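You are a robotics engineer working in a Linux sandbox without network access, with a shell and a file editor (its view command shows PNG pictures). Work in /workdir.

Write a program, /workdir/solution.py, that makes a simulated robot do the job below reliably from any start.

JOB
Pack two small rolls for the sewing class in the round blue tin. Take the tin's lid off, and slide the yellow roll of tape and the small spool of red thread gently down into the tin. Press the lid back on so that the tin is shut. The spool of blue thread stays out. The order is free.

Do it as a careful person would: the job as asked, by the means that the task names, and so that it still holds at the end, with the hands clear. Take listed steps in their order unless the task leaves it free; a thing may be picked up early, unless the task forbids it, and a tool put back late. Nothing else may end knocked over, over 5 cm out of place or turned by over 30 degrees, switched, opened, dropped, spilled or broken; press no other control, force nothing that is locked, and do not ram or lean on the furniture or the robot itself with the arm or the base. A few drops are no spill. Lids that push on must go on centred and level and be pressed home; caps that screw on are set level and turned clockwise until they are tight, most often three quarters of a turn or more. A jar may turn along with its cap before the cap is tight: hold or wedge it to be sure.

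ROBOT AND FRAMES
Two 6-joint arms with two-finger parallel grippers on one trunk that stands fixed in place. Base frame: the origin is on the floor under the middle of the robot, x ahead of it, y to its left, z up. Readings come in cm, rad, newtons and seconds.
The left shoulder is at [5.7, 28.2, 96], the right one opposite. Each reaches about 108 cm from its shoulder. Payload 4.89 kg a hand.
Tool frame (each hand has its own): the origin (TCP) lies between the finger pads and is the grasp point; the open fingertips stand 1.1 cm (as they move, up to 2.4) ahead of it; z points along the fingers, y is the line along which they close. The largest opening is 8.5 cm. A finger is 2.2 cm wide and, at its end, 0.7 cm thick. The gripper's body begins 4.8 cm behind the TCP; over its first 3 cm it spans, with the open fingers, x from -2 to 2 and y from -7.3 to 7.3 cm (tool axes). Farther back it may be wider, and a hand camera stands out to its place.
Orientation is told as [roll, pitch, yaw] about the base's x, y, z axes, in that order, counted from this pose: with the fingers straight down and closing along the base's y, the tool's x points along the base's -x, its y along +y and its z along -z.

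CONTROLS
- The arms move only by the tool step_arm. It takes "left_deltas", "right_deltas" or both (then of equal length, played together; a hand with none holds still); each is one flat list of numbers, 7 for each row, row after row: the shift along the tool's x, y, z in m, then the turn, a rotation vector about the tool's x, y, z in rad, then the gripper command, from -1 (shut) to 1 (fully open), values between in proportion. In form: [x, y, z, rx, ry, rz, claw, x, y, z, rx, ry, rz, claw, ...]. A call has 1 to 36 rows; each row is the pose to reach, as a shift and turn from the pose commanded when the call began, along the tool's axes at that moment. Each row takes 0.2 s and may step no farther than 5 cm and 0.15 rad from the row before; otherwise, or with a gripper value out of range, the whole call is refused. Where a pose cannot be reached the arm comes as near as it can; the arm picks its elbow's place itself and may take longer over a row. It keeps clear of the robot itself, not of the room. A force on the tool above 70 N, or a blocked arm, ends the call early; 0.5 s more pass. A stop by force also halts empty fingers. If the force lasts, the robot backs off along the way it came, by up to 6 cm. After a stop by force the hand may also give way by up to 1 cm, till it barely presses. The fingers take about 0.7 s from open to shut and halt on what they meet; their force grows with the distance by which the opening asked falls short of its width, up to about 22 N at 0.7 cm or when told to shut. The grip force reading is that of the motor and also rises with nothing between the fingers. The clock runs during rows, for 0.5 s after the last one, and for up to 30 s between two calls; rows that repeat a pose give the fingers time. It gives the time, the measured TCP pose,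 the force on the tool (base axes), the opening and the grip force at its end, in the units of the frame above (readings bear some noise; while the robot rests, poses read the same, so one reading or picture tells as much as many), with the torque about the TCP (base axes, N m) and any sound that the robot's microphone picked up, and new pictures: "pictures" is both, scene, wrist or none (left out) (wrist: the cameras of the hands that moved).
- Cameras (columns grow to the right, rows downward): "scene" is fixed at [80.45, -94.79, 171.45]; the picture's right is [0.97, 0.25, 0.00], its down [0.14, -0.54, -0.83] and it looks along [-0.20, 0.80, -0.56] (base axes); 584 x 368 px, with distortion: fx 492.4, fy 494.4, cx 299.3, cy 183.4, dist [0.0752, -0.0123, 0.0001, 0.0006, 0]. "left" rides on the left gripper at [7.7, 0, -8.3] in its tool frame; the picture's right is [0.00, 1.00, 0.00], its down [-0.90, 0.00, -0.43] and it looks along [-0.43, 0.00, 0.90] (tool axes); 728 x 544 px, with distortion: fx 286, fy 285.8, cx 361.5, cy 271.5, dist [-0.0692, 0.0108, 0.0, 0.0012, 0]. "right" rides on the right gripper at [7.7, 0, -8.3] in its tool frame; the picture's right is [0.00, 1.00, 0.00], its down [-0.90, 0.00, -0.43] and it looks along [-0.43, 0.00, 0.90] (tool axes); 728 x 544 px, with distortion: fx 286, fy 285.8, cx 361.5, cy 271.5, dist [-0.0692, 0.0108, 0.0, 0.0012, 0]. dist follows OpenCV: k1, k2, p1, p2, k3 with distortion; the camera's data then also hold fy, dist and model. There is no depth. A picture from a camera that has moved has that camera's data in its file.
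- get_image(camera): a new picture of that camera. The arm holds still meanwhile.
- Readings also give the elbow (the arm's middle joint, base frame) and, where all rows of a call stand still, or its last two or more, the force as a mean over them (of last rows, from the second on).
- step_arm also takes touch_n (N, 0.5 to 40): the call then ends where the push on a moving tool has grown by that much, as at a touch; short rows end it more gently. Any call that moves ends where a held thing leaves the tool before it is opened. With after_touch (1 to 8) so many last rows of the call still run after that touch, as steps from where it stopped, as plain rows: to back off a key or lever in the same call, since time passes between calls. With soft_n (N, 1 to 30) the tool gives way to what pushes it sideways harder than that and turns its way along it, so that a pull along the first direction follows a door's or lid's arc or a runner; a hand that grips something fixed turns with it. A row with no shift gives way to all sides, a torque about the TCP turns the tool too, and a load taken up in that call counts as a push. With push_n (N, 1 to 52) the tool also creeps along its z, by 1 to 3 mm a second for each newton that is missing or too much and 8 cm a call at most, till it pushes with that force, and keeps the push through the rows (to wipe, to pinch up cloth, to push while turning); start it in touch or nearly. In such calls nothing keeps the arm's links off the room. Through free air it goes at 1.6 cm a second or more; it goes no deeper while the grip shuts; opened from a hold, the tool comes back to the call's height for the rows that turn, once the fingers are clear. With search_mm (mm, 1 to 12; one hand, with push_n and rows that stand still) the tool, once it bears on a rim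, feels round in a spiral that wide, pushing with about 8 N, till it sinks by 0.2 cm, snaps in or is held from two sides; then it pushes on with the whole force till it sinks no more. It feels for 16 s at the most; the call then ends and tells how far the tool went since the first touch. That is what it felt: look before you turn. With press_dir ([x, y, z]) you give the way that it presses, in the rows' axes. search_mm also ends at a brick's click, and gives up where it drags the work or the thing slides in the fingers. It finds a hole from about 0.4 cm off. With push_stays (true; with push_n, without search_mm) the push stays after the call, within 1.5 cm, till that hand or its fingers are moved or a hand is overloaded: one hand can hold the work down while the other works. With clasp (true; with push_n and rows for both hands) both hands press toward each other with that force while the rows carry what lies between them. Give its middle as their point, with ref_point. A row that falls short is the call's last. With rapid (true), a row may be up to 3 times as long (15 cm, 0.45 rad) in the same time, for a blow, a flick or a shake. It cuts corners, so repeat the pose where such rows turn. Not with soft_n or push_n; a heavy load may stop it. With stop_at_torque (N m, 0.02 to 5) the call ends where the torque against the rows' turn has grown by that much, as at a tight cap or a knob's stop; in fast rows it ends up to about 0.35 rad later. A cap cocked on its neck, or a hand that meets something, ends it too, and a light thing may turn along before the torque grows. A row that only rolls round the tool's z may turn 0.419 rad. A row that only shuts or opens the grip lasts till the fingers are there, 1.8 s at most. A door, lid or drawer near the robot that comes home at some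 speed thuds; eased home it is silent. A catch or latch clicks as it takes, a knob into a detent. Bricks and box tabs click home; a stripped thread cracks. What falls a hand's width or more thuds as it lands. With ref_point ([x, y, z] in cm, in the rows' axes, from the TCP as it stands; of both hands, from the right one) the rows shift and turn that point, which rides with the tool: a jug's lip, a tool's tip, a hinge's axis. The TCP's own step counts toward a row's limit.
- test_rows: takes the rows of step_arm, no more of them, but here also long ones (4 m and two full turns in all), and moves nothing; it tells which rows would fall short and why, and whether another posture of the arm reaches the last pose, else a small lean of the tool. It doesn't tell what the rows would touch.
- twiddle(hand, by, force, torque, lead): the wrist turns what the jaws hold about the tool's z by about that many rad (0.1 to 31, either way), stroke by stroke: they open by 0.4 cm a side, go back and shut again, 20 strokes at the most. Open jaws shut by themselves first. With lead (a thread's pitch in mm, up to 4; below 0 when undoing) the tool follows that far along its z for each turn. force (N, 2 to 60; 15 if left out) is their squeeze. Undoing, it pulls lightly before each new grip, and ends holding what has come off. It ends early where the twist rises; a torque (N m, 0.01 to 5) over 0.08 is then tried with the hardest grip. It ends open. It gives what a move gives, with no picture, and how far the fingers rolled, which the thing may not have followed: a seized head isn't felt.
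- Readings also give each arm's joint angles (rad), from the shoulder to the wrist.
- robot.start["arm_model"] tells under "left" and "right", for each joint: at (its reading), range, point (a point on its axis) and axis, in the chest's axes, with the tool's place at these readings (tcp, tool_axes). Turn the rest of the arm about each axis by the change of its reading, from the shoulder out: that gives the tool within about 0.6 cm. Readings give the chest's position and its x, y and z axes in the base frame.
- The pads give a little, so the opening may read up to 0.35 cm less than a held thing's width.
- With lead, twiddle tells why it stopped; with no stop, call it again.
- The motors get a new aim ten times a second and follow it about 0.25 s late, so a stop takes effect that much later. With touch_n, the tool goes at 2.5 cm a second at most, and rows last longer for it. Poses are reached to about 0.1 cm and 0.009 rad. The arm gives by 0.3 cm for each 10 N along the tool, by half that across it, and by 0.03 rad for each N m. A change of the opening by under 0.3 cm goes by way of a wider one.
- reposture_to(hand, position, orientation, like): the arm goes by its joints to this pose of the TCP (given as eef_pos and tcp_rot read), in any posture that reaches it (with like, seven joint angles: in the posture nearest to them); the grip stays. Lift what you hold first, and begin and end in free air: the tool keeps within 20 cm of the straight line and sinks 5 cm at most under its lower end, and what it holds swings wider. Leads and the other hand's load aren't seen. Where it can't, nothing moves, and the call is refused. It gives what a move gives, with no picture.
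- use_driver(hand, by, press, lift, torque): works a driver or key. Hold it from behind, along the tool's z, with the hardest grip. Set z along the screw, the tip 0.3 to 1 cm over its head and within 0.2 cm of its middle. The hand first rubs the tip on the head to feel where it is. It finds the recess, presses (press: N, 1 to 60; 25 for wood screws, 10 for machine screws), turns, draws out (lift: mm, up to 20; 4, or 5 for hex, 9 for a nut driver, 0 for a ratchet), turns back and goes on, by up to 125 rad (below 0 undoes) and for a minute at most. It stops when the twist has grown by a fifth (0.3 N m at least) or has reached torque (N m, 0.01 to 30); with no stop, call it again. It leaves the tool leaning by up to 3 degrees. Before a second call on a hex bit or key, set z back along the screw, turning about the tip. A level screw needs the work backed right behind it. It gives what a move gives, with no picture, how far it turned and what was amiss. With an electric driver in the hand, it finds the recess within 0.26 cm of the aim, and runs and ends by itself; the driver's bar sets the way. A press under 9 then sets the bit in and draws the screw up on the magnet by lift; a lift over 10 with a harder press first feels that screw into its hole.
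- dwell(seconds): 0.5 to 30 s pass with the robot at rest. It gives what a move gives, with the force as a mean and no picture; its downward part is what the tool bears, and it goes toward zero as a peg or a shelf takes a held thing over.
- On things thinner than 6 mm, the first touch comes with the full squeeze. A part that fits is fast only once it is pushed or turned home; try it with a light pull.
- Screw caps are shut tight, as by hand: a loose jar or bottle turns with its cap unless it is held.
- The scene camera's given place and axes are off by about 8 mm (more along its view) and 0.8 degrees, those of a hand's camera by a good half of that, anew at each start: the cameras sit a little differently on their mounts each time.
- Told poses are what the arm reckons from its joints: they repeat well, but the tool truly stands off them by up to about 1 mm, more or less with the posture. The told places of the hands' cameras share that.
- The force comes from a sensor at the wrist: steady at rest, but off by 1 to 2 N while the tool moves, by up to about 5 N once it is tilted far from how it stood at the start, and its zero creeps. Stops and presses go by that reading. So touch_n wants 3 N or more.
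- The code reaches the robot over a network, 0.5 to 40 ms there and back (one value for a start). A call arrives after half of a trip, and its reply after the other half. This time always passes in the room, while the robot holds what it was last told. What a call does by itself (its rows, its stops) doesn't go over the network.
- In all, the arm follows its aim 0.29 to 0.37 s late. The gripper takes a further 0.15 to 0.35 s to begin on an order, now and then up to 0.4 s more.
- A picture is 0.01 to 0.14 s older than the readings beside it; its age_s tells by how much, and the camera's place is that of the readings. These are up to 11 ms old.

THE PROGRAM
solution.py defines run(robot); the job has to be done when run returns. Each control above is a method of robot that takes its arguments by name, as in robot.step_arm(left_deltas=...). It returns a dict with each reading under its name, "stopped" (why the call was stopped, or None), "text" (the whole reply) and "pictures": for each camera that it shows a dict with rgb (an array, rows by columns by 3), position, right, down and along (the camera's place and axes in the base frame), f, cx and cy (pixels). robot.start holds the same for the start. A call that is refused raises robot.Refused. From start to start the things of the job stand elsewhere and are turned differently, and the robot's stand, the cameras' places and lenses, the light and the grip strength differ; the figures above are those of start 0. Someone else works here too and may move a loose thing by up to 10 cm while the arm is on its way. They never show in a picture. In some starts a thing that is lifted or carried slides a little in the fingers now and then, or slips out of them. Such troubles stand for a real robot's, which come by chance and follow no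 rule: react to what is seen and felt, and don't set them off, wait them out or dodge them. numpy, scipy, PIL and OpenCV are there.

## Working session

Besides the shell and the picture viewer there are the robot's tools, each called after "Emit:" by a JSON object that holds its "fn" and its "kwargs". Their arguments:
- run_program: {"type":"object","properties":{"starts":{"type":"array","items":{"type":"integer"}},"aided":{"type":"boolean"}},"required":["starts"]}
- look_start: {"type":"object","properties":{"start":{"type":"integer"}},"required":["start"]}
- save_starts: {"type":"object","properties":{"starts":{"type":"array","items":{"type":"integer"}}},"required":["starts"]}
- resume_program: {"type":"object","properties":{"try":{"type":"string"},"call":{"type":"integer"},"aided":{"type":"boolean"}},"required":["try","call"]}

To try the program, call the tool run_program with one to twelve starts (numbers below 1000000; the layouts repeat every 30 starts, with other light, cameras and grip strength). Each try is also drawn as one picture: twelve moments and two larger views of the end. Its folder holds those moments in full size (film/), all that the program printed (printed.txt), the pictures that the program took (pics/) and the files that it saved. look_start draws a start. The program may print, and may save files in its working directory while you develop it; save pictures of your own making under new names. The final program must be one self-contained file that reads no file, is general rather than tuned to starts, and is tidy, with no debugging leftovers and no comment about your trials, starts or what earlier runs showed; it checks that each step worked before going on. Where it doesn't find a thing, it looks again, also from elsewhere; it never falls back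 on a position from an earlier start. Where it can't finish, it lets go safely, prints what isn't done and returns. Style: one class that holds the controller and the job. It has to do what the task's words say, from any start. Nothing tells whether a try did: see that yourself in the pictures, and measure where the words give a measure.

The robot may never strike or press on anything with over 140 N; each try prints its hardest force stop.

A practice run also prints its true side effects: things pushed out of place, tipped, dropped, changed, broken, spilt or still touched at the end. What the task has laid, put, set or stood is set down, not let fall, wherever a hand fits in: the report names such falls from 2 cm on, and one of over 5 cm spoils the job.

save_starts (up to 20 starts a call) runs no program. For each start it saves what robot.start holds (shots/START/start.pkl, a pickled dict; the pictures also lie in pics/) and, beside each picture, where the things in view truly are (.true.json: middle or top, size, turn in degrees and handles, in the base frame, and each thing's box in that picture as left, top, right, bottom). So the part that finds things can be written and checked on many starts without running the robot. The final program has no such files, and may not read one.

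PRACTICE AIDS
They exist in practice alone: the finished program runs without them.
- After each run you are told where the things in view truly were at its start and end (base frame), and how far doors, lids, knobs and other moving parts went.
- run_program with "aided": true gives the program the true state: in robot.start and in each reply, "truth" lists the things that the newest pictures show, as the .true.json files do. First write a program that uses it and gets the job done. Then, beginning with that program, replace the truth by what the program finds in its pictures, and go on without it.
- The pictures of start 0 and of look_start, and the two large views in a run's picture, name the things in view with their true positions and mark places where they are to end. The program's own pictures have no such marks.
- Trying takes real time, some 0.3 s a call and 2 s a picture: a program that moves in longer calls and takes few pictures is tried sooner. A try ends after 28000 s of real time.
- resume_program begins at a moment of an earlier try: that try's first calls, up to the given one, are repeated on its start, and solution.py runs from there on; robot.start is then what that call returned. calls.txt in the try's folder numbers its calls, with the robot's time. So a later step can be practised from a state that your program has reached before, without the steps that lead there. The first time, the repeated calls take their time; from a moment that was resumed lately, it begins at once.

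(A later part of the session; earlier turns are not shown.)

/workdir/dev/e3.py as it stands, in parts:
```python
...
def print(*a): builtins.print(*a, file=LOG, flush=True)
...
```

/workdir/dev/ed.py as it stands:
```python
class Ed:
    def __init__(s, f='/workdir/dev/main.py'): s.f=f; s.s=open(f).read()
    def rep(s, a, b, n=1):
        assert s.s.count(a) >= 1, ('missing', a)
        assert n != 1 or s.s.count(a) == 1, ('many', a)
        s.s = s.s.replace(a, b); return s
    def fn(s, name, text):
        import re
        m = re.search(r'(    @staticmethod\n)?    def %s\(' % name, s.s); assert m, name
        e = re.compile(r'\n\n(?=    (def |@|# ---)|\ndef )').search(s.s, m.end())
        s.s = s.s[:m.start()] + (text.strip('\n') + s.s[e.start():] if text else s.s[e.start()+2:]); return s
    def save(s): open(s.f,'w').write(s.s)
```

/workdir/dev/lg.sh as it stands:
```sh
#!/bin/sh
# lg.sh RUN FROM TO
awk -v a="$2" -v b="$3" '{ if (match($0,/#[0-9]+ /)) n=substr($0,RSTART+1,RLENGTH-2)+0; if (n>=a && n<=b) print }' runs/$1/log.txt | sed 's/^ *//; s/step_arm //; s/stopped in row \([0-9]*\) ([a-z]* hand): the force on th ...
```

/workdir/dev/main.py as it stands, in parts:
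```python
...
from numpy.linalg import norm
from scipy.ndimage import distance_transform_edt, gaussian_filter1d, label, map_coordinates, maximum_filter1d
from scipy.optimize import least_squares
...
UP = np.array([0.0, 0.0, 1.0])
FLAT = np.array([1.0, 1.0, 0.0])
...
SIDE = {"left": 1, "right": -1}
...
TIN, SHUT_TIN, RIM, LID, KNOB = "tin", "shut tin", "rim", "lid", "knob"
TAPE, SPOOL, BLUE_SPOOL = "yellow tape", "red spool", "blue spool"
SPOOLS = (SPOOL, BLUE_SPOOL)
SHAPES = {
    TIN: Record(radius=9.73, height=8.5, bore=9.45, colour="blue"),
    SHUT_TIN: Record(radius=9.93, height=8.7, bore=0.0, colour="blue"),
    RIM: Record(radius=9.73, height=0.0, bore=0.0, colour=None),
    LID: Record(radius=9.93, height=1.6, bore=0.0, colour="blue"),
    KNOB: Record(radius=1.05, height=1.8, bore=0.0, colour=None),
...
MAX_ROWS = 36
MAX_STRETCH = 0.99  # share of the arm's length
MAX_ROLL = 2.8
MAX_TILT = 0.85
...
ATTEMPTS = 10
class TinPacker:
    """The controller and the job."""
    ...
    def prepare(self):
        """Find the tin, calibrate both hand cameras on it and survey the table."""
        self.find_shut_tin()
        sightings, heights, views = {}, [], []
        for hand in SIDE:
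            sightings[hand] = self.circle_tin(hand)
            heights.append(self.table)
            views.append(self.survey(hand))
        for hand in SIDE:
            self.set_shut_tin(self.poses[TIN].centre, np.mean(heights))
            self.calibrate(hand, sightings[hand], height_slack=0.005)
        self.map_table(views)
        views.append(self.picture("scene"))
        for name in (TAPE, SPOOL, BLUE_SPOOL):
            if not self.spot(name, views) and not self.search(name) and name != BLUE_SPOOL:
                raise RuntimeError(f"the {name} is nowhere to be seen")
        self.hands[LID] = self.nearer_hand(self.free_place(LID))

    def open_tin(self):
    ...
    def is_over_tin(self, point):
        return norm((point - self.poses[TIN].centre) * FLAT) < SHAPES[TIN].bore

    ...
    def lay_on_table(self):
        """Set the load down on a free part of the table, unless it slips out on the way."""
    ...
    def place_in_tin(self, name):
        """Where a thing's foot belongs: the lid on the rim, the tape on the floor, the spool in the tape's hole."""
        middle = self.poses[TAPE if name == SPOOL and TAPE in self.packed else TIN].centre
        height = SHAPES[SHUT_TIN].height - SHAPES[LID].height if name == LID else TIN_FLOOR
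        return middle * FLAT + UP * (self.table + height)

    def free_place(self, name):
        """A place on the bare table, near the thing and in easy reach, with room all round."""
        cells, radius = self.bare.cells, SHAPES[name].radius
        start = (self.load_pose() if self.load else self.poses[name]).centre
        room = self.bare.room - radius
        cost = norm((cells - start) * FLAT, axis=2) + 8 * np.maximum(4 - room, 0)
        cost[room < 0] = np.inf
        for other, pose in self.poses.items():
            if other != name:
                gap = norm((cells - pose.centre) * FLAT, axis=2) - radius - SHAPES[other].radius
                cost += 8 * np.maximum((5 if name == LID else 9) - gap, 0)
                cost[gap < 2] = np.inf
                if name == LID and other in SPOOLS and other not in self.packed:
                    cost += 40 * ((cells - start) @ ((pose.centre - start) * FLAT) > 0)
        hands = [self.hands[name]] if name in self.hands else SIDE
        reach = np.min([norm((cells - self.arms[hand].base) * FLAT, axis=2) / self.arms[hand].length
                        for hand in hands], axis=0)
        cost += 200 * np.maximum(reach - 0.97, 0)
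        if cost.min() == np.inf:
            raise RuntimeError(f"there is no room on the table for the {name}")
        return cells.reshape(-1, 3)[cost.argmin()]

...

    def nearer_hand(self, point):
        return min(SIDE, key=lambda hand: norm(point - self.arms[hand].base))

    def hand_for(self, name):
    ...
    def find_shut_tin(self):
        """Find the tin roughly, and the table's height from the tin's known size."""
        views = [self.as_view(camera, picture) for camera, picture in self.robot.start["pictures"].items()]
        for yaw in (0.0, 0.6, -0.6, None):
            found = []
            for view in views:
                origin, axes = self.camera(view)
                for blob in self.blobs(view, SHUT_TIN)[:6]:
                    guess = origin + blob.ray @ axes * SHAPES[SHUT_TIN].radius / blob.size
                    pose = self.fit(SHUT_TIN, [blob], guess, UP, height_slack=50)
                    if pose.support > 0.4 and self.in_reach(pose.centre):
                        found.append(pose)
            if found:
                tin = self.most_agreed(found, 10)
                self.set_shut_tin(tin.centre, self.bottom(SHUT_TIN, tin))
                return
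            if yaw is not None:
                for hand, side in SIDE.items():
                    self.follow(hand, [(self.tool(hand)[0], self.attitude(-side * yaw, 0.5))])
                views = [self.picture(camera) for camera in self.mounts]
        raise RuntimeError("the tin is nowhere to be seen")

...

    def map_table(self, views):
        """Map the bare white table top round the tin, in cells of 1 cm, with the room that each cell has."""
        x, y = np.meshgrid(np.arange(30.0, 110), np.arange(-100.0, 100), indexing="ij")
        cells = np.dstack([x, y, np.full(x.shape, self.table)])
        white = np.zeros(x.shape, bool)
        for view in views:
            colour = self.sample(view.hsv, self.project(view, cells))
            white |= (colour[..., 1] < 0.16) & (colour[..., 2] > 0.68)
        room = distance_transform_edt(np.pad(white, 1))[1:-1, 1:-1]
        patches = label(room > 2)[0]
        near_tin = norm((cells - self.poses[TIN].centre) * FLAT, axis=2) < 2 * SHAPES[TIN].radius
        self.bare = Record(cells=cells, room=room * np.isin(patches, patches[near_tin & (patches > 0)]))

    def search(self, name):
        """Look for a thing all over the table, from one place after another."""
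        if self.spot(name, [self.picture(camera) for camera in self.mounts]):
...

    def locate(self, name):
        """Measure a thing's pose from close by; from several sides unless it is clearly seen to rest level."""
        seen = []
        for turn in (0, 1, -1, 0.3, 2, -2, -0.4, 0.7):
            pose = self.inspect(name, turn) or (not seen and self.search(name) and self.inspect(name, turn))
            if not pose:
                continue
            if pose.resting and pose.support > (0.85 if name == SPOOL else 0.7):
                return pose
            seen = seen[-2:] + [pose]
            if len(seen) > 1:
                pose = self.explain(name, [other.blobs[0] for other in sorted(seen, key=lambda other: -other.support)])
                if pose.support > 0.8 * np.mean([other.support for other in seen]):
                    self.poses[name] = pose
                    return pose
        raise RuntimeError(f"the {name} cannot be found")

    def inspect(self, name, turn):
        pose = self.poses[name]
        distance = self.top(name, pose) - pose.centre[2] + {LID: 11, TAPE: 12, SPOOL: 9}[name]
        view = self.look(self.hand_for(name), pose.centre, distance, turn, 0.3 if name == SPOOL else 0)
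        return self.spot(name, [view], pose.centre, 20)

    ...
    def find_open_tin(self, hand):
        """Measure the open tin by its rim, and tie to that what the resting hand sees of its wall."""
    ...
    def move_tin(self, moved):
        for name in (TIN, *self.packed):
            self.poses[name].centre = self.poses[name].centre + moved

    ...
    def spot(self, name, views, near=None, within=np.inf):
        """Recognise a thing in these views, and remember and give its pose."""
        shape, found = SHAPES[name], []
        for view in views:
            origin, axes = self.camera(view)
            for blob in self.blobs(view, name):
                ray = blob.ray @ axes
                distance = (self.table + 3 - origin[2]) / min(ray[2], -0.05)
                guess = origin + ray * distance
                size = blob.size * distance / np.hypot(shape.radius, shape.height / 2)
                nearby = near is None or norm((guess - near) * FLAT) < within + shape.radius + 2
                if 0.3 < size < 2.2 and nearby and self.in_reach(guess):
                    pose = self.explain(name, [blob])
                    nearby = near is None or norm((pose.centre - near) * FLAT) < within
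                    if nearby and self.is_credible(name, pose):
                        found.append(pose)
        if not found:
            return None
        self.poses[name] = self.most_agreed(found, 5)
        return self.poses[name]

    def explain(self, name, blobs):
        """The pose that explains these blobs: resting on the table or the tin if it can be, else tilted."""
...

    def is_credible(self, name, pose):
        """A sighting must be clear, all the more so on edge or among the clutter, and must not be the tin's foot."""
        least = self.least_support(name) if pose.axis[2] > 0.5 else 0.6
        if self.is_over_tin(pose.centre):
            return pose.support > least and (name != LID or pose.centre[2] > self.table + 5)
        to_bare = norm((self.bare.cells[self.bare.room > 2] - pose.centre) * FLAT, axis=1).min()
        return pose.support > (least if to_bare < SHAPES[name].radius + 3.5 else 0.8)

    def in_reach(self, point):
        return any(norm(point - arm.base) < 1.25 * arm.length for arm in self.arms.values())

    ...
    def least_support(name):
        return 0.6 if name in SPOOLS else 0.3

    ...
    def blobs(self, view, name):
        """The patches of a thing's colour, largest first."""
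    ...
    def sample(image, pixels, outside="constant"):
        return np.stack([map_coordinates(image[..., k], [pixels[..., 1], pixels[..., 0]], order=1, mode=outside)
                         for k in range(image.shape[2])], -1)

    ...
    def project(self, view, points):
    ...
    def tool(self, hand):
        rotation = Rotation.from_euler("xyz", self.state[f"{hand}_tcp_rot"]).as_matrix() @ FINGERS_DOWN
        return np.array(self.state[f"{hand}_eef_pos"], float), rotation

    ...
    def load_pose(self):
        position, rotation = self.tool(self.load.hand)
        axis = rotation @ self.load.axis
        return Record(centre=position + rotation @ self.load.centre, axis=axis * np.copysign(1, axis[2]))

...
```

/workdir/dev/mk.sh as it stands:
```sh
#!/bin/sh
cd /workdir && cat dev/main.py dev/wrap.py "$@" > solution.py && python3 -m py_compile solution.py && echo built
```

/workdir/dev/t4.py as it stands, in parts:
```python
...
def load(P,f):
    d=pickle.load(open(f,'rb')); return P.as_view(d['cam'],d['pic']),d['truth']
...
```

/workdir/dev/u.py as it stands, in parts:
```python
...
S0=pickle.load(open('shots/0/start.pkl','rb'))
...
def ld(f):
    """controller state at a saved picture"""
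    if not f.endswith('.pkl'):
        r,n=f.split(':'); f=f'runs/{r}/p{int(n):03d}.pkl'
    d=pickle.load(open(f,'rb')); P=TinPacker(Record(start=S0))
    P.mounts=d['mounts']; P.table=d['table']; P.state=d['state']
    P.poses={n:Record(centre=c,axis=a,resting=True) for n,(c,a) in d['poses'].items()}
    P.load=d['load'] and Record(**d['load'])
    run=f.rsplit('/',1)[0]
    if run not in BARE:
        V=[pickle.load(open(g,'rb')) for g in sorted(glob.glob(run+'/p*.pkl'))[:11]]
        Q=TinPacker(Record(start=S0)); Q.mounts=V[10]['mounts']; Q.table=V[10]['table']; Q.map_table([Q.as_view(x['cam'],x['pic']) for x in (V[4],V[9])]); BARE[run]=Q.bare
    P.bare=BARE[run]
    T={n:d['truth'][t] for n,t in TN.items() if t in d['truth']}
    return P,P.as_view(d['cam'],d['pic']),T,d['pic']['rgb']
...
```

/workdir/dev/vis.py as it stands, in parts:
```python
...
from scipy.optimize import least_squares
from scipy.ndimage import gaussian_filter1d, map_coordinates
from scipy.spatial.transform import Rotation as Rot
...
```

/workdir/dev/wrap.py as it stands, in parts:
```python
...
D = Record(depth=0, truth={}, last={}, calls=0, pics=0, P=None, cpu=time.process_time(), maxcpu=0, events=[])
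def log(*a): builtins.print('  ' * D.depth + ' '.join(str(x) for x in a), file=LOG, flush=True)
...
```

View /workdir/pics/a.png

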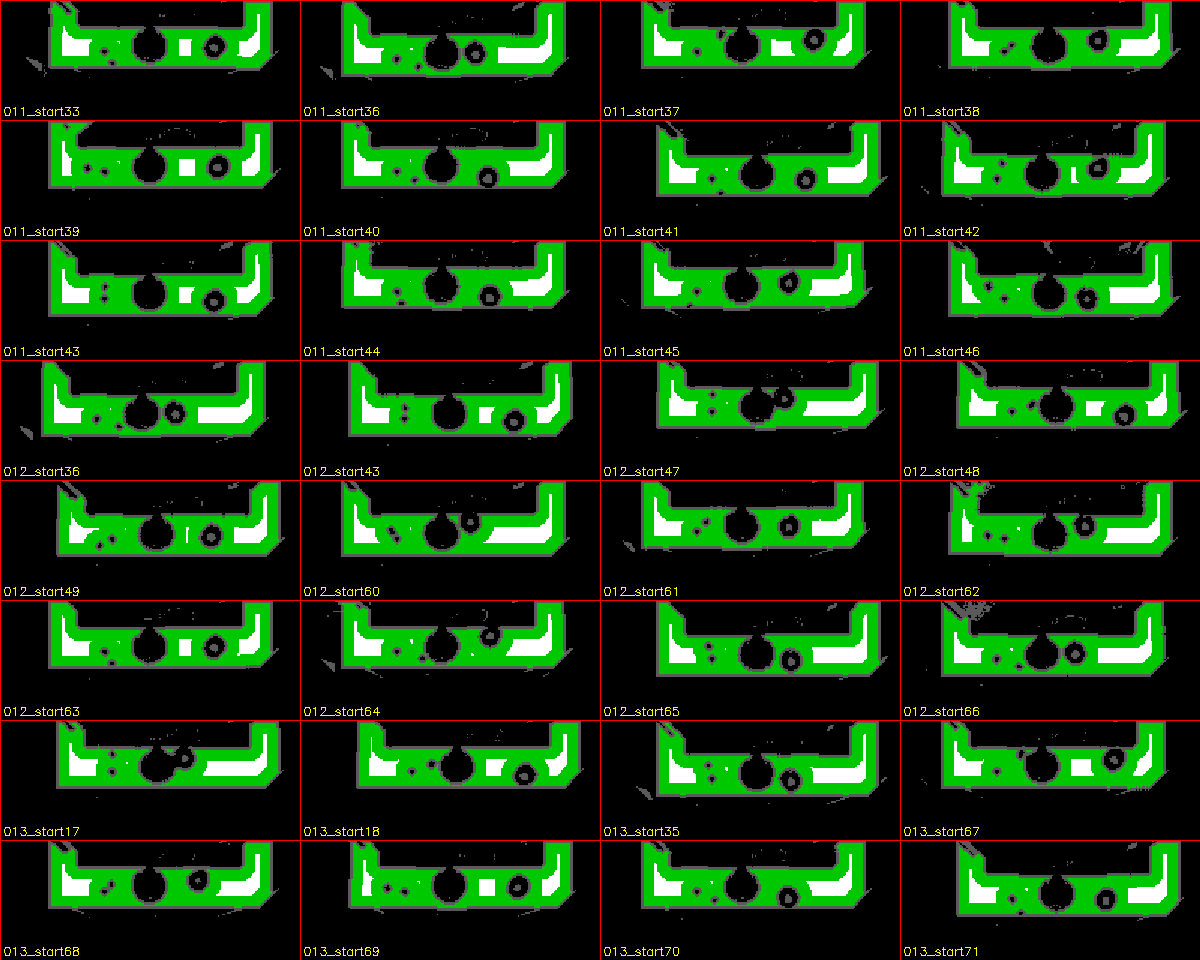

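```bash
cd /workdir/dev && python3 - <<'EOF'
from ed import Ed
e=Ed()
e.rep('gaussian_filter1d, label, map_coordinates','gaussian_filter1d, map_coordinates')
e.fn('map_table','''
    def map_table(self, views):
        """List the points of the bare white table top within reach, with the room that each has round it."""
        x, y = np.meshgrid(np.arange(30.0, 110), np.arange(-100.0, 100), indexing="ij")
        points = np.dstack([x, y, np.full(x.shape, self.table)])
        white = np.zeros(x.shape, bool)
        for view in views:
            colour = self.sample(view.hsv, self.project(view, points))
            white |= (colour[..., 1] < 0.16) & (colour[..., 2] > 0.68)
        room = distance_transform_edt(np.pad(white, 1))[1:-1, 1:-1]
        bare = (room > 2) & (self.reach(points) < 1.1)
        if not bare.any():
            raise RuntimeError("no bare table is to be seen")
        self.bare = Record(points=points[bare], room=room[bare])
''')
e.fn('free_place','''
    def free_place(self, name):
        """A place on the bare table, near the thing and in easy reach, with room all round."""
        points, radius = self.bare.points, SHAPES[name].radius
        start = (self.load_pose() if self.load else self.poses[name]).centre
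        room = self.bare.room - radius
        cost = norm((points - start) * FLAT, axis=1) + 8 * np.maximum(4 - room, 0)
        cost += 200 * np.maximum(self.reach(points, self.hands.get(name)) - 0.97, 0)
        cost[room < 0] = np.inf
        for other, pose in self.poses.items():
            if other != name:
                gap = norm((points - pose.centre) * FLAT, axis=1) - radius - SHAPES[other].radius
                cost += 8 * np.maximum((5 if name == LID else 9) - gap, 0)
                cost[gap < 2] = np.inf
                if name == LID and other in SPOOLS and other not in self.packed:
                    cost += 40 * ((points - start) @ ((pose.centre - start) * FLAT) > 0)
        if cost.min() == np.inf:
            raise RuntimeError(f"there is no room on the table for the {name}")
        return points[cost.argmin()]
''')
e.fn('is_credible','''
    def is_credible(self, name, pose):
        """A sighting must be clear, all the more so on edge or among the clutter, and must not be the tin's foot."""
        least = self.least_support(name) if pose.axis[2] > 0.5 else 0.6
        if self.is_over_tin(pose.centre):
            return pose.support > least and (name != LID or pose.centre[2] > self.table + 5)
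        if norm((self.bare.points - pose.centre) * FLAT, axis=1).min() > SHAPES[name].radius + 3.5:
            least = 0.8
        return pose.support > least and self.reach(pose.centre) < MAX_REACH
''')
e.fn('in_reach','')
e.rep('self.in_reach(pose.centre)','self.reach(pose.centre) < MAX_REACH')
e.rep('self.in_reach(guess)','self.reach(guess) < MAX_REACH')
e.rep('''    def nearer_hand(self, point):
        return min(SIDE, key=lambda hand: norm(point - self.arms[hand].base))
''','''    def reach(self, points, hand=None):
        """How far points are from a shoulder (None: from the nearer one), in lengths of the arm."""
        arms = [self.arms[hand]] if hand else self.arms.values()
        return np.min([norm(points - arm.base, axis=-1) / arm.length for arm in arms], axis=0)
''')
e.rep('''        self.hands[LID] = self.nearer_hand(self.free_place(LID))
''','''        place = self.free_place(LID)
        self.hands[LID] = min(SIDE, key=lambda hand: self.reach(place, hand))
''')
e.rep('''MAX_STRETCH = 0.99  # share of the arm's length
''','''MAX_STRETCH = 0.99  # of the wrist, in lengths of the arm
MAX_REACH = 1.25  # of the leaning hand, likewise
''')
e.fn('locate','''
    def locate(self, name):
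        """Measure a thing's pose from close by; from several sides unless it is clearly seen to rest level."""
        seen, vain_searches = [], 0
        for turn in (0, 1, -1, 0.3, 2, -2, -0.4, 0.7):
            pose = self.inspect(name, turn)
            if not pose and not seen and vain_searches < 2:
                pose = self.search(name) and self.inspect(name, turn)
                vain_searches += not pose
            if not pose:
                continue
            if pose.resting and pose.support > (0.85 if name == SPOOL else 0.7):
                return pose
            seen = seen[-2:] + [pose]
            if len(seen) > 1:
                clearest_first = sorted(seen, key=lambda other: -other.support)
                pose = self.explain(name, [other.blobs[0] for other in clearest_first])
                if pose.support > 0.8 * np.mean([other.support for other in seen]):
                    self.poses[name] = pose
                    return pose
        raise RuntimeError(f"the {name} cannot be found")
''')
e.save()
EOF
cd /workdir; cat dev/t8.py | head -30; python3 - <<'EOF'
import sys; sys.path.insert(0,'dev')
from u import *
P=TinPacker(Record(start=S0)); print(P.arms['left'])
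print(P.reach(np.array([[114,-72,91],[86,24,92],[93,16,92],[100,-30,92.]])))
EOF
```

```text
# blind recognition in every saved picture: false positives and misses
from u import *
from multiprocessing import Pool
def one(f):
    P,v,T,rgb=ld(f); out=[]
    if not all(np.any(P.mounts[h]) for h in SIDE): return out
    for n in (TAPE,SPOOL,LID):
        if P.load and P.load.name==n or n not in T: continue
        p=P.spot(n,[v]); c=np.array(T[n]['centre'])
        if p: out.append((f,v.camera,n,norm(p.centre-c),p.support,p.resting,np.round(p.centre-P.poses[TIN].centre*FLAT),round(np.degrees(np.arccos(p.axis[2]))),T[n]['tilt']))
    return out
if __name__=='__main__':
    F=sorted(sum((glob.glob(f'runs/{a}/p*.pkl') for a in sys.argv[2:]),[]))[::int(sys.argv[1])]
    R=sum(Pool().map(one,F,4),[]); print(len(F),len(R))
    pickle.dump(R,open('/tmp/R.pkl','wb'))
    for n in (TAPE,SPOOL,LID):
        good=[r[4] for r in R if r[2]==n and r[3]<5]; bad=[r for r in R if r[2]==n and r[3]>=5]
        print(n,len(good),np.percentile(good,[2,10,25,50]),'bad',len(bad))
        for r in sorted(bad,key=lambda r:-r[4])[:6]: print('  ',r[0][5:-4],r[1],f'{r[3]:.0f} sup {r[4]:.2f}',*r[5:])
namespace(base=array([ 6.  , 42.  , 96.01]), length=np.float64(81.69266884820092), offset=np.float64(-13.405153), link=np.float64(9.997757120104321), tool=np.float64(24.20400009352431))
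[1.37 1.   1.11 1.16]
```

```bash
cd /workdir/dev && python3 - <<'EOF'
from ed import Ed
e=Ed()
e.fn('open_tin','''
    def open_tin(self):
        """Take the lid off and lay it flat on a free part of the table."""
        for _ in range(ATTEMPTS):
            lid = self.locate(LID)
            if lid.resting and lid.centre[2] < self.table + 2 and self.gap(LID, TIN) > 0.5:
                self.find_open_tin(self.hands[LID])
                return
            if self.is_seated(lid, within=15):  # the shut tin may have been moved
                self.move_tin((lid.centre - self.poses[TIN].centre) * FLAT)
            if self.pick(LID, self.free_place(LID)):
                self.lay_on_table()
        raise RuntimeError("the lid could not be laid aside")
''')
e.fn('is_seated','''
    def is_seated(self, lid, within=0.8):
        off = lid.centre - self.place_in_tin(LID) - UP * SHAPES[LID].height / 2
        return norm(off * FLAT) < within and abs(off[2]) < 0.45 and norm(lid.axis * FLAT) < 0.04
''')
e.save()
EOF
cat > inj2.py <<'EOF'
# ---- belief shifts: the same as the world having moved
RNG = np.random.default_rng(int(time.time() * 1000) % 2**31)
ONCE = set()
def first(k):
    if k in ONCE: return False
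    ONCE.add(k); return True
def jolt(k):
    a = RNG.uniform(0, 6.283); v = RNG.uniform(5, 10) * np.array([np.cos(a), np.sin(a), 0]); D.events.append(f'SHIFT-{k}@{D.calls}:{np.round(v[:2])}'); log(D.events[-1]); return v
_pick, _carry, _plan = TinPacker.pick, TinPacker.carry, TinPacker.plan_grasp
def pick(self, name, place=None):
    if name == LID and not self.packed and first('shut'):
        v = jolt('shut'); self.move_tin(v); self.poses[LID].centre = self.poses[LID].centre + v
    elif name == LID and self.packed and first('lid'):
        self.poses[LID].centre = self.poses[LID].centre + jolt('lid')
    r = _pick(self, name, place)
    if r and name == SPOOL and first('slid'): self.load.centre = self.load.centre + 2.8 * UP @ self.tool(self.load.hand)[1]
    return r
def plan_grasp(self, name, place=None):
    g = _plan(self, name, place)
    if g and name == SPOOL and 'slid' not in ONCE: g.position = g.position + 2.8 * UP
    return g
def carry(self, place=None):
    if place is None and self.load.name != SPOOL and first('tin' + self.load.name): self.move_tin(jolt('tin'))
    return _carry(self, place)
TinPacker.pick, TinPacker.carry, TinPacker.plan_grasp = pick, carry, plan_grasp
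EOF
cd /workdir && dev/mk.sh dev/inj2.py
```

```text
built
```

Emit:
{"fn": "run_program", "kwargs": {"starts": [72,73,74,75,76,77], "aided": true}}

```text
start 72: the program ran to its end; ended at 242 s after 160 calls; force stops 0; side effects: none; picture: runs/014_start72/film.png
truly, at the start (base frame, cm): clip tin middle [73.0, 5.0, 94.2], turned -90.0 degrees; masking tape middle [76.9, -32.0, 91.2], turned -44.0 degrees; red thread spool middle [80.2, 31.4, 92.3], turned -167.0 degrees; lid middle [73.0, 5.0, 98.8], turned -90.0 degrees
truly, at the end (base frame, cm): clip tin middle [72.9, 5.4, 94.2], turned -91.0 degrees; masking tape middle [73.5, 3.2, 91.6], turned -29.0 degrees; red thread spool middle [73.4, 3.2, 92.7], turned -169.0 degrees; blue thread spool middle [70.0, 35.0, 92.3], turned -90.0 degrees; lid middle [72.9, 5.3, 98.8], turned -90.0 degrees; plush rabbit leg middle [101.6, -38.1, 106.6], turned to 0.3 degrees (shut 0.0, open 50.0); yellow floral bunny ear middle [92.8, -12.3, 91.1], its own corners [[90.0, -6.2, 91.1], [90.2, -21.9, 91.0], [96.1, -21.7, 91.0], [95.2, -6.0, 91.1]], 100% lying open
truly, parts that move: plush rabbit leg turns from 0 (shut) to 50 (open) degrees: 0.3 at the start, 0.3 to 0.3 on the way, 0.3 at the end; plush rabbit head turns from 0 (shut) to 30 (open) degrees: -0.3 at the start, -0.3 to -0.3 on the way, -0.3 at the end; plush rabbit leg turns from 0 (shut) to 50 (open) degrees: 0.3 at the start, 0.3 to 0.3 on the way, 0.3 at the end; plush rabbit leg turns from 0 (shut) to 50 (open) degrees: -0.6 at the start, -0.6 to -0.6 on the way, -0.6 at the end; plush rabbit arm turns from 0 (shut) to 50 (open) degrees: 0.5 at the start, 0.5 to 0.5 on the way, 0.5 at the end; plush rabbit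 ear turns from 0 (shut) to 70 (open) degrees: 0.8 at the start, 0.8 to 0.8 on the way, 0.8 at the end
Done: both rolls are in the tin and it is shut.
calls 160 pics 72 t 241.5 cpu 10 max 2.0 SHIFT-shut@25:[ 5. -3.] pick-lid@27 SHIFT-tin@59:[-7.  5.] pick-spool@80 SHIFT-lid@112:[7. 6.] pick-lid@114 SHIFT-tin@124:[8. 6.] press_lid_on@124

start 73: the program ran to its end; ended at 313 s after 224 calls; force stops 0; side effects: none; picture: runs/014_start73/film.png
truly, at the start (base frame, cm): clip tin middle [73.0, 0.0, 94.2], turned -90.0 degrees; masking tape middle [67.6, -42.7, 91.2], turned 70.0 degrees; red thread spool middle [77.6, 29.3, 92.3], turned 136.0 degrees; blue thread spool middle [70.0, 30.0, 92.3], turned -90.0 degrees; lid middle [73.0, 0.0, 98.8], turned -90.0 degrees
truly, at the end (base frame, cm): clip tin middle [73.0, 0.0, 94.2], turned -90.0 degrees; masking tape middle [77.7, -57.1, 91.2], turned 3.0 degrees; clip tin top [73.0, 0.0, 90.4], turned -90.0 degrees; red thread spool middle [77.6, 29.3, 92.3], turned 136.0 degrees; plush rabbit leg middle [101.6, -43.1, 106.6], turned to 0.3 degrees (shut 0.0, open 50.0); blue thread spool middle [70.0, 30.0, 92.3], turned -90.0 degrees; plush rabbit arm middle [105.3, -47.1, 109.6], turned to 0.5 degrees (shut 0.0, open 50.0); lid middle [73.9, -24.1, 91.7], turned -90.0 degrees; plush rabbit ear middle [107.2, -50.7, 116.5], turned to 0.8 degrees (shut 0.0, open 70.0); plush rabbit head middle [111.1, -44.0, 118.3], turned to -0.3 degrees (shut 0.0, open 30.0); plush rabbit leg middle [111.3, -34.2, 106.5], turned to -0.6 degrees (shut 0.0, open 50.0); plush rabbit middle [112.0, -49.5, 109.8], turned -90.0 degrees; yellow floral bunny ear middle [92.8, -17.2, 91.1], its own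 corners [[90.0, -11.2, 91.1], [90.2, -26.8, 91.0], [96.1, -26.6, 91.0], [95.2, -11.0, 91.1]], 100% lying open; plush rabbit arm middle [116.8, -41.8, 108.9], turned to -0.4 degrees (shut 0.0, open 50.0); plush rabbit ear middle [118.4, -36.2, 115.7], turned to -0.8 degrees (shut 0.0, open 70.0)
truly, parts that move: plush rabbit leg turns from 0 (shut) to 50 (open) degrees: 0.3 at the start, 0.3 to 0.3 on the way, 0.3 at the end; plush rabbit leg turns from 0 (shut) to 50 (open) degrees: 0.3 at the start, 0.3 to 0.3 on the way, 0.3 at the end; plush rabbit leg turns from 0 (shut) to 50 (open) degrees: -0.6 at the start, -0.6 to -0.6 on the way, -0.6 at the end; plush rabbit head turns from 0 (shut) to 30 (open) degrees: -0.3 at the start, -0.3 to -0.3 on the way, -0.3 at the end; plush rabbit arm turns from 0 (shut) to 50 (open) degrees: 0.5 at the start, 0.5 to 0.5 on the way, 0.5 at the end; plush rabbit ear turns from 0 (shut) to 70 (open) degrees: 0.8 at the start, 0.8 to 0.8 on the way, 0.8 at the end; plush rabbit arm turns from 0 (shut) to 50 (open) degrees: 0.5 at the start, 0.5 to 0.5 on the way, 0.5 at the end; plush rabbit arm turns from 0 (shut) to 50 (open) degrees: -0.4 at the start, -0.4 to -0.4 on the way, -0.4 at the end
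Stopping: the yellow tape could not be put into the tin.
Not done: the yellow tape is not in the tin; the red spool is not in the tin; the lid has not been pressed back on.
calls 224 pics 95 t 313.1 cpu 25 max 2.2 SHIFT-shut@25:[-7. -4.] pick-lid@27 SHIFT-tin@59:[ 4. -7.] lower_into_tin@63 lower_into_tin@80 lower_into_tin@97 lower_into_tin@114 lower_into_tin@131 lower_into_tin@148 lower_into_tin@165 lower_into_tin@182 lower_into_tin@199 lower_into_tin@216

start 74: the program ran to its end; ended at 215 s after 144 calls; force stops 0; side effects: none; picture: runs/014_start74/film.png
truly, at the start (base frame, cm): clip tin middle [78.0, 5.0, 94.2], turned -90.0 degrees; masking tape middle [71.0, -26.8, 91.2], turned -43.0 degrees; red thread spool middle [67.6, 32.0, 92.3], turned 170.0 degrees
truly, at the end (base frame, cm): clip tin middle [78.5, 8.9, 94.2], turned -87.0 degrees; masking tape middle [78.9, 10.8, 91.6], turned -43.0 degrees; red thread spool middle [78.8, 10.9, 92.7], turned 173.0 degrees; blue thread spool middle [75.0, 35.0, 92.3], turned -90.0 degrees; lid middle [78.5, 8.9, 98.8], turned -61.0 degrees; yellow floral bunny ear middle [97.8, -12.3, 91.1], its own corners [[95.0, -6.2, 91.1], [95.2, -21.9, 91.0], [101.1, -21.7, 91.0], [100.2, -6.0, 91.1]], 100% lying open; plush rabbit leg middle [106.6, -38.1, 106.6], turned to 0.3 degrees (shut 0.0, open 50.0)
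truly, parts that move: plush rabbit leg turns from 0 (shut) to 50 (open) degrees: 0.3 at the start, 0.3 to 0.3 on the way, 0.3 at the end; plush rabbit leg turns from 0 (shut) to 50 (open) degrees: 0.3 at the start, 0.3 to 0.3 on the way, 0.3 at the end; plush rabbit arm turns from 0 (shut) to 50 (open) degrees: 0.5 at the start, 0.5 to 0.5 on the way, 0.5 at the end; plush rabbit leg turns from 0 (shut) to 50 (open) degrees: -0.6 at the start, -0.6 to -0.6 on the way, -0.6 at the end; plush rabbit head turns from 0 (shut) to 30 (open) degrees: -0.3 at the start, -0.3 to -0.3 on the way, -0.3 at the end; plush rabbit arm turns from 0 (shut) to 50 (open) degrees: 0.5 at the start, 0.5 to 0.5 on the way, 0.5 at the end; plush rabbit arm turns from 0 (shut) to 50 (open) degrees: -0.4 at the start, -0.4 to -0.4 on the way, -0.4 at the end; plush rabbit ear turns from 0 (shut) to 70 (open) degrees: 0.8 at the start, 0.8 to 0.8 on the way, 0.8 at the end
Done: both rolls are in the tin and it is shut.
calls 144 pics 64 t 214.5 cpu 8 max 0.8 SHIFT-shut@25:[8. 6.] pick-lid@27 SHIFT-tin@61:[ 5. -5.] lower_into_tin@61 SHIFT-lid@117:[7. 7.] pick-lid@119 SHIFT-tin@129:[-5.  8.]

start 75: the program ran to its end; ended at 188 s after 125 calls; force stops 0; side effects: none; picture: runs/014_start75/film.png
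truly, at the start (base frame, cm): clip tin middle [78.0, 5.0, 94.2], turned -90.0 degrees; masking tape middle [80.3, -26.3, 91.2], turned 83.0 degrees; red thread spool middle [65.7, 40.1, 92.3], turned -110.0 degrees
truly, at the end (base frame, cm): clip tin middle [78.0, 4.9, 94.2], turned -90.0 degrees; masking tape middle [78.0, 7.2, 91.6], turned 77.0 degrees; red thread spool middle [77.9, 7.3, 92.7], turned -109.0 degrees; blue thread spool middle [75.0, 35.0, 92.3], turned -90.0 degrees; lid middle [78.0, 4.9, 98.8], turned -75.0 degrees; plush rabbit leg middle [106.6, -38.1, 106.6], turned to 0.3 degrees (shut 0.0, open 50.0); yellow floral bunny ear middle [97.8, -12.3, 91.1], its own corners [[95.0, -6.2, 91.1], [95.2, -21.9, 91.0], [101.1, -21.7, 91.0], [100.2, -6.0, 91.1]], 100% lying open
truly, parts that move: plush rabbit leg turns from 0 (shut) to 50 (open) degrees: 0.3 at the start, 0.3 to 0.3 on the way, 0.3 at the end; plush rabbit leg turns from 0 (shut) to 50 (open) degrees: 0.3 at the start, 0.3 to 0.3 on the way, 0.3 at the end; plush rabbit arm turns from 0 (shut) to 50 (open) degrees: 0.5 at the start, 0.5 to 0.5 on the way, 0.5 at the end; plush rabbit ear turns from 0 (shut) to 70 (open) degrees: 0.8 at the start, 0.8 to 0.8 on the way, 0.8 at the end; plush rabbit leg turns from 0 (shut) to 50 (open) degrees: -0.6 at the start, -0.6 to -0.6 on the way, -0.6 at the end; plush rabbit head turns from 0 (shut) to 30 (open) degrees: -0.3 at the start, -0.3 to -0.3 on the way, -0.3 at the end; plush rabbit arm turns from 0 (shut) to 50 (open) degrees: 0.5 at the start, 0.5 to 0.5 on the way, 0.5 at the end; plush rabbit arm turns from 0 (shut) to 50 (open) degrees: -0.4 at the start, -0.4 to -0.4 on the way, -0.4 at the end
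Done: both rolls are in the tin and it is shut.
calls 125 pics 56 t 188.1 cpu 8 max 2.1 SHIFT-shut@25:[-1. -5.] pick-lid@27 SHIFT-tin@59:[ 1. -8.] SHIFT-lid@98:[-4. -4.] pick-lid@100 SHIFT-tin@110:[-2. -8.]

start 76: the program ran to its end; ended at 207 s after 141 calls; force stops 0; side effects: none; picture: runs/014_start76/film.png
truly, at the start (base frame, cm): clip tin middle [73.0, 0.0, 94.2], turned -90.0 degrees; masking tape middle [69.5, -25.3, 91.2], turned -37.0 degrees; red thread spool middle [77.9, 40.1, 92.3], turned 99.0 degrees; lid middle [73.0, 0.0, 98.8], turned -90.0 degrees; blue thread spool middle [70.0, 30.0, 92.3], turned -90.0 degrees
truly, at the end (base frame, cm): clip tin middle [73.0, 0.0, 94.2], turned -90.0 degrees; masking tape middle [73.0, -2.2, 91.6], turned -33.0 degrees; red thread spool middle [73.0, -2.3, 92.7], turned 84.0 degrees; blue thread spool middle [70.0, 30.0, 92.3], turned -90.0 degrees; lid middle [73.0, 0.0, 98.8], turned -91.0 degrees; plush rabbit leg middle [101.6, -43.1, 106.6], turned to 0.3 degrees (shut 0.0, open 50.0); yellow floral bunny ear middle [92.8, -17.2, 91.1], its own corners [[90.0, -11.2, 91.1], [90.2, -26.8, 91.0], [96.1, -26.6, 91.0], [95.2, -11.0, 91.1]], 100% lying open
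truly, parts that move: plush rabbit leg turns from 0 (shut) to 50 (open) degrees: 0.3 at the start, 0.3 to 0.3 on the way, 0.3 at the end; plush rabbit leg turns from 0 (shut) to 50 (open) degrees: -0.6 at the start, -0.6 to -0.6 on the way, -0.6 at the end; plush rabbit head turns from 0 (shut) to 30 (open) degrees: -0.3 at the start, -0.3 to -0.3 on the way, -0.3 at the end; plush rabbit arm turns from 0 (shut) to 50 (open) degrees: -0.4 at the start, -0.4 to 0.5 on the way, 0.5 at the end; plush rabbit arm turns from 0 (shut) to 50 (open) degrees: 0.5 at the start, 0.5 to 0.5 on the way, 0.5 at the end; plush rabbit ear turns from 0 (shut) to 70 (open) degrees: 0.8 at the start, 0.8 to 0.8 on the way, 0.8 at the end; plush rabbit arm turns from 0 (shut) to 50 (open) degrees: -0.4 at the start, -0.4 to -0.4 on the way, -0.4 at the end; plush rabbit leg turns from 0 (shut) to 50 (open) degrees: 0.3 at the start, 0.3 to 0.3 on the way, 0.3 at the end
Done: both rolls are in the tin and it is shut.
calls 141 pics 62 t 207.1 cpu 8 max 1.4 SHIFT-shut@25:[4. 8.] pick-lid@27 pick-tape@57 SHIFT-tin@67:[-5.  3.] SHIFT-lid@114:[ 5. -9.] pick-lid@116 SHIFT-tin@126:[-2. -5.]

start 77: the program ran to its end; ended at 185 s after 127 calls; force stops 0; side effects: none; picture: runs/014_start77/film.png
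truly, at the start (base frame, cm): clip tin middle [78.0, -5.0, 94.2], turned -90.0 degrees; masking tape middle [83.4, -23.4, 91.2], turned 11.0 degrees; red thread spool middle [86.2, 24.4, 92.3], turned 42.0 degrees; lid middle [78.0, -5.0, 98.8], turned -90.0 degrees; blue thread spool middle [75.0, 25.0, 92.3], turned -90.0 degrees
truly, at the end (base frame, cm): clip tin middle [78.0, -5.0, 94.2], turned -90.0 degrees; masking tape middle [77.9, -2.7, 91.6], turned 13.0 degrees; red thread spool middle [77.9, -2.8, 92.7], turned 57.0 degrees; blue thread spool middle [75.0, 25.0, 92.3], turned -90.0 degrees; lid middle [78.0, -5.0, 98.8], turned -90.0 degrees; plush rabbit leg middle [106.6, -48.1, 106.6], turned to 0.3 degrees (shut 0.0, open 50.0); yellow floral bunny ear middle [97.8, -22.3, 91.1], its own corners [[95.0, -16.2, 91.1], [95.2, -31.9, 91.0], [101.1, -31.7, 91.0], [100.2, -16.0, 91.1]], 100% lying open
truly, parts that move: plush rabbit leg turns from 0 (shut) to 50 (open) degrees: 0.3 at the start, 0.3 to 0.3 on the way, 0.3 at the end; plush rabbit leg turns from 0 (shut) to 50 (open) degrees: 0.3 at the start, 0.3 to 0.3 on the way, 0.3 at the end; plush rabbit leg turns from 0 (shut) to 50 (open) degrees: -0.6 at the start, -0.6 to -0.6 on the way, -0.6 at the end; plush rabbit head turns from 0 (shut) to 30 (open) degrees: -0.3 at the start, -0.3 to -0.3 on the way, -0.3 at the end; plush rabbit arm turns from 0 (shut) to 50 (open) degrees: -0.4 at the start, -0.4 to 0.5 on the way, 0.5 at the end; plush rabbit arm turns from 0 (shut) to 50 (open) degrees: 0.5 at the start, 0.5 to 0.5 on the way, 0.5 at the end; plush rabbit ear turns from 0 (shut) to 70 (open) degrees: 0.8 at the start, -0.8 to 0.8 on the way, 0.8 at the end; plush rabbit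 arm turns from 0 (shut) to 50 (open) degrees: -0.4 at the start, -0.4 to -0.4 on the way, -0.4 at the end
Done: both rolls are in the tin and it is shut.
calls 127 pics 57 t 185.2 cpu 8 max 1.7 SHIFT-shut@25:[-3. -5.] pick-lid@27 SHIFT-tin@59:[ 7. -5.] SHIFT-lid@100:[1. 9.] pick-lid@102 SHIFT-tin@112:[ 4. -7.]
```

```bash
cd /workdir && dev/lg.sh 014_start73 50 82 | grep -v 'pic ' | cut -c1-160; echo; dev/lg.sh 014_start74 57 64 | grep -v 'pic '| cut -c1-160; grep 'TRUE tin' runs/014_start74/log.txt | sed 's/^ *//'; dev/lg.sh 014_start74 129 132 | grep -v 'pic '| cut -c1-160
```

```text
#50 r 16 t 76.1 [69.74, -42.74, 104.18] [-0. 0. -0.01] F [-0.2, 0.4, -0.6] w 8.52 
spot(yellow tape) -> [ 67.73 -42.65 90.97] tilt 0.0 sup 0.99 rest True ERR [ 0.13 0.05 -0.23] truetilt 0
locate(yellow tape) -> [ 67.73 -42.65 90.97] tilt 0.0 sup 0.99 rest True ERR [ 0.13 0.05 -0.23] truetilt 0
pick(yellow tape, None)
plan_grasp(yellow tape) -> [ 66.5 -47.22 92.65] z [-0. -0. -1.] y [ 0.26 0.97 -0. ] cost 0.98
#52 r 4 t 78.5 [66.54, -47.18, 98.16] [ 0. 0. -0.26] F [0.0, -0.3, -0.4] w 4.39 
refit(yellow tape) -> [ 67.79 -42.61 90.97] tilt 0.0 sup 0.90 rest True ERR [ 0.19 0.09 -0.23] truetilt 0
#54 r 13 t 81.9 [66.56, -47.18, 92.64] [ 0. 0. -0.26] F [-0.2, 0.1, 0.1] w 4.39 
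refit(yellow tape) -> [ 67.83 -42.63 91.01] tilt 0.0 sup 0.86 rest True ERR [ 0.23 0.07 -0.19] truetilt 0
#56 r 2 t 83.7 [66.55, -47.18, 92.64] [ 0. 0. -0.26] F [-0.3, 0.5, -0.2] w 1.87 
TRUE yellow tape [67.7, -42.8, 91.3] 0
#57 r 5 t 85.5 [66.56, -47.17, 95.03] [ 0. -0. -0.26] F [-0.1, -0.1, -1.6] w 1.87 
TRUE yellow tape [67.7, -42.8, 93.7] 0
refit(yellow tape) -> [ 67.93 -42.72 93.45] tilt 0.5 sup 0.77 rest False ERR [ 0.23 0.08 -0.25] truetilt 0
pick(yellow tape) -> True
lower_into_tin()
track_tin(left) -> 0.02
tin ERR [-0.01 0.09 -0.2 ]
SHIFT-tin@59:[ 4. -7.]
carry(None)
#60 r 19 t 90.1 [76.74, -9.57, 104.76] [-0. -0. -0.26] F [0.0, 0.1, -1.5] w 1.87 
TRUE yellow tape [78.0, -5.2, 103.4] 0
carry() -> True
refit(yellow tape) -> [ 78.1 -5.12 103.16] tilt 0.5 sup 0.73 rest False ERR [ 0.1 0.08 -0.24] truetilt 0
find_rim() -> True
tin ERR [11.35 -3.77 -0.2 ]
carry(None)
#62 r 9 t 93.1 [82.3, -4.87, 104.77] [-0. -0. -1.05] F [0.1, -0.3, -0.6] w 1.87 
TRUE yellow tape [86.4, -2.7, 103.4] 0
carry() -> True
refit(yellow tape) -> [ 86.46 -2.65 103.19] tilt 0.2 sup 0.64 rest False ERR [ 0.06 0.05 -0.21] truetilt 0
find_rim() -> True
tin ERR [18.83 -6.09 -0.2 ]
lower_into_tin() -> False
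lay_on_table()
free_place(yellow tape) -> [ 78. -57. 89.75]
carry([ 78. -57. 89.75])
#64 r 25 t 99.3 [74.0, -59.19, 95.9] [-0. 0. -1.05] F [0.0, -0.2, -1.3] w 1.87 
TRUE yellow tape [78.0, -57.0, 94.5] 0
carry() -> True
refit(yellow tape) -> [ 78.15 -56.99 94.31] tilt 0.3 sup 0.76 rest False ERR [ 0.15 0.01 -0.19] truetilt 0
set_down(89.75)
#66 r 6 t 101.2 [74.02, -59.19, 93.49] [-0. 0. -1.05] F [0.1, -0.2, -1.3] w 1.87 
TRUE yellow tape [78.0, -57.0, 92.1] 0
#67 r 14 t 103.5 [74.01, -59.17, 92.65] [ 0. 0. -1.05] F [0.1, 0.6, 0.8] w 1.87 TOUCH 
TRUE yellow tape [78.0, -57.0, 91.3] 0
refit(yellow tape) -> [ 78.19 -56.97 91.04] tilt 0.2 sup 0.76 rest False ERR [ 0.19 0.03 -0.26] truetilt 0
release()
#69 r 2 t 105.0 [74.01, -59.17, 92.64] [ 0. 0. -1.05] F [-0.1, 0.0, 0.2] w 3.19 
TRUE yellow tape [78.0, -57.0, 91.2] 0
#70 r 9 t 107.5 [73.96, -59.18, 102.73] [ 0. 0. -1.05] F [0.1, -0.1, -0.4] w 3.24 
set_down() -> True
locate(yellow tape)
#71 r 9 t 110.0 [80.17, -57.38, 104.33] [-0. 0. -0.2] F [0.3, -0.1, 0.2] w 8.47 
spot(yellow tape) -> [ 78.12 -56.89 90.97] tilt 0.0 sup 0.96 rest True ERR [ 0.12 0.11 -0.23] truetilt 0
locate(yellow tape) -> [ 78.12 -56.89 90.97] tilt 0.0 sup 0.96 rest True ERR [ 0.12 0.11 -0.23] truetilt 0
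pick(yellow tape, None)
plan_grasp(yellow tape) -> [ 75.76 -60.99 92.65] z [-0. -0. -1.] y [ 0.5 0.87 -0. ] cost 6.47
#73 r 4 t 114.1 [75.74, -60.98, 98.12] [ 0. 0. -0.52] F [0.1, -0.3, 0.1] w 4.39 cpu 1.9
refit(yellow tape) -> [ 78.16 -56.89 90.97] tilt 0.0 sup 0.88 rest True ERR [ 0.16 0.11 -0.23] truetilt 0
#75 r 13 t 117.5 [75.87, -61.02, 92.65] [ 0. -0.01 -0.52] F [-0.4, -0.2, 0.1] w 4.39 
refit(yellow tape) -> [ 78.22 -56.9 91.02] tilt 0.0 sup 0.80 rest True ERR [ 0.22 0.1 -0.18] truetilt 0
#77 r 2 t 119.2 [75.87, -61.02, 92.65] [-0. -0.01 -0.52] F [0.1, -0.4, 0.1] w 1.85 
TRUE yellow tape [78.2, -57.2, 91.3] 0
#78 r 5 t 121.0 [75.86, -61.03, 95.05] [-0. -0.01 -0.52] F [0.1, 0.0, -1.2] w 1.85 
TRUE yellow tape [78.1, -57.2, 93.7] 0
refit(yellow tape) -> [ 78.39 -57.1 93.43] tilt 0.3 sup 0.72 rest False ERR [ 0.29 0.1 -0.27] truetilt 0
pick(yellow tape) -> True
lower_into_tin()
track_tin(left) -> 0.00
tin ERR [18.83 -6.09 -0.2 ]
carry(None)
carry() -> False
lower_into_tin() -> False
lay_on_table()
free_place(yellow tape) -> [ 78. -57. 89.75]
carry([ 78. -57. 89.75])
#81 r 4 t 122.6 [75.51, -60.92, 96.25] [-0. -0.01 -0.52] F [0.2, 0.0, -1.1] w 1.85 
TRUE yellow tape [77.8, -57.0, 94.8] 0
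carry() -> True
refit(yellow tape) -> [ 78.04 -57. 94.63] tilt 0.4 sup 0.69 rest False ERR [ 0.24 0. -0.17] truetilt 0
set_down(89.75)

refit(yellow tape) -> [ 71.11 -26.83 91. ] tilt 0.0 sup 0.78 rest True ERR [ 0.11 -0.03 -0.2 ] truetilt 0
#58 r 2 t 89.8 [71.04, -31.51, 92.54] [-0. 0. 0.] F [0.4, 0.2, 0.5] w 1.68 
TRUE yellow tape [71.1, -27.0, 91.3] 0
#59 r 5 t 91.5 [71.13, -31.44, 94.94] [-0. 0. 0.] F [0.2, -0.1, -1.0] w 1.68 
TRUE yellow tape [71.1, -26.9, 93.6] 0
refit(yellow tape) -> [ 71.28 -26.94 93.4 ] tilt 0.5 sup 0.66 rest False ERR [ 0.18 -0.04 -0.2 ] truetilt 0
pick(yellow tape) -> True
lower_into_tin()
track_tin(left) -> 0.02
tin ERR [ 0.03 0. -0.27]
SHIFT-tin@61:[ 5. -5.]
carry(None)
carry() -> False
lower_into_tin() -> False
lay_on_table()
free_place(yellow tape) -> [ 85. -23. 89.68]
carry([ 85. -23. 89.68])
#62 r 8 t 94.0 [84.79, -27.54, 96.09] [-0.01 -0.01 0. ] F [-0.2, -0.2, -0.5] w 1.68 
TRUE yellow tape [84.9, -23.0, 94.8] 1
carry() -> True
refit(yellow tape) -> [ 84.98 -23.02 94.55] tilt 0.3 sup 0.63 rest False ERR [ 0.08 -0.02 -0.25] truetilt 1
set_down(89.68)
#64 r 7 t 96.1 [84.83, -27.57, 93.35] [-0.01 -0.01 0. ] F [0.2, 0.1, -0.1] w 1.68 
TRUE yellow tape [84.9, -23.1, 92.0] 1
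TRUE tin [78.0, 5.0, 94.2] 0
TRUE tin [78.0, 4.9, 94.2] 0
TRUE tin [78.5, 8.9, 94.2] 0
track_tin(left) -> 0.01
tin ERR [ 0.04 0.03 -0.27]
SHIFT-tin@129:[-5. 8.]
carry(None)
#130 r 26 t 196.6 [72.57, 12.6, 105.47] [-0. -0.15 0.26] F [0.0, -0.1, -0.2] w 2.04 
TRUE tin [78.5, 8.9, 94.2] 0
TRUE lid [72.9, 12.6, 102.7] 0
TRUE yellow tape [78.9, 10.8, 91.6] 0
TRUE red spool [78.9, 10.9, 92.7] 0
carry() -> True
track_tin(left) -> 6.79
tin ERR [-0.01 0.02 -0.27]
carry(None)
#132 r 6 t 198.6 [78.2, 8.86, 105.69] [-0. -0.15 0.26] F [0.3, 0.4, -1.0] w 2.04 
TRUE lid [78.5, 8.8, 102.9] 0
carry() -> True
```

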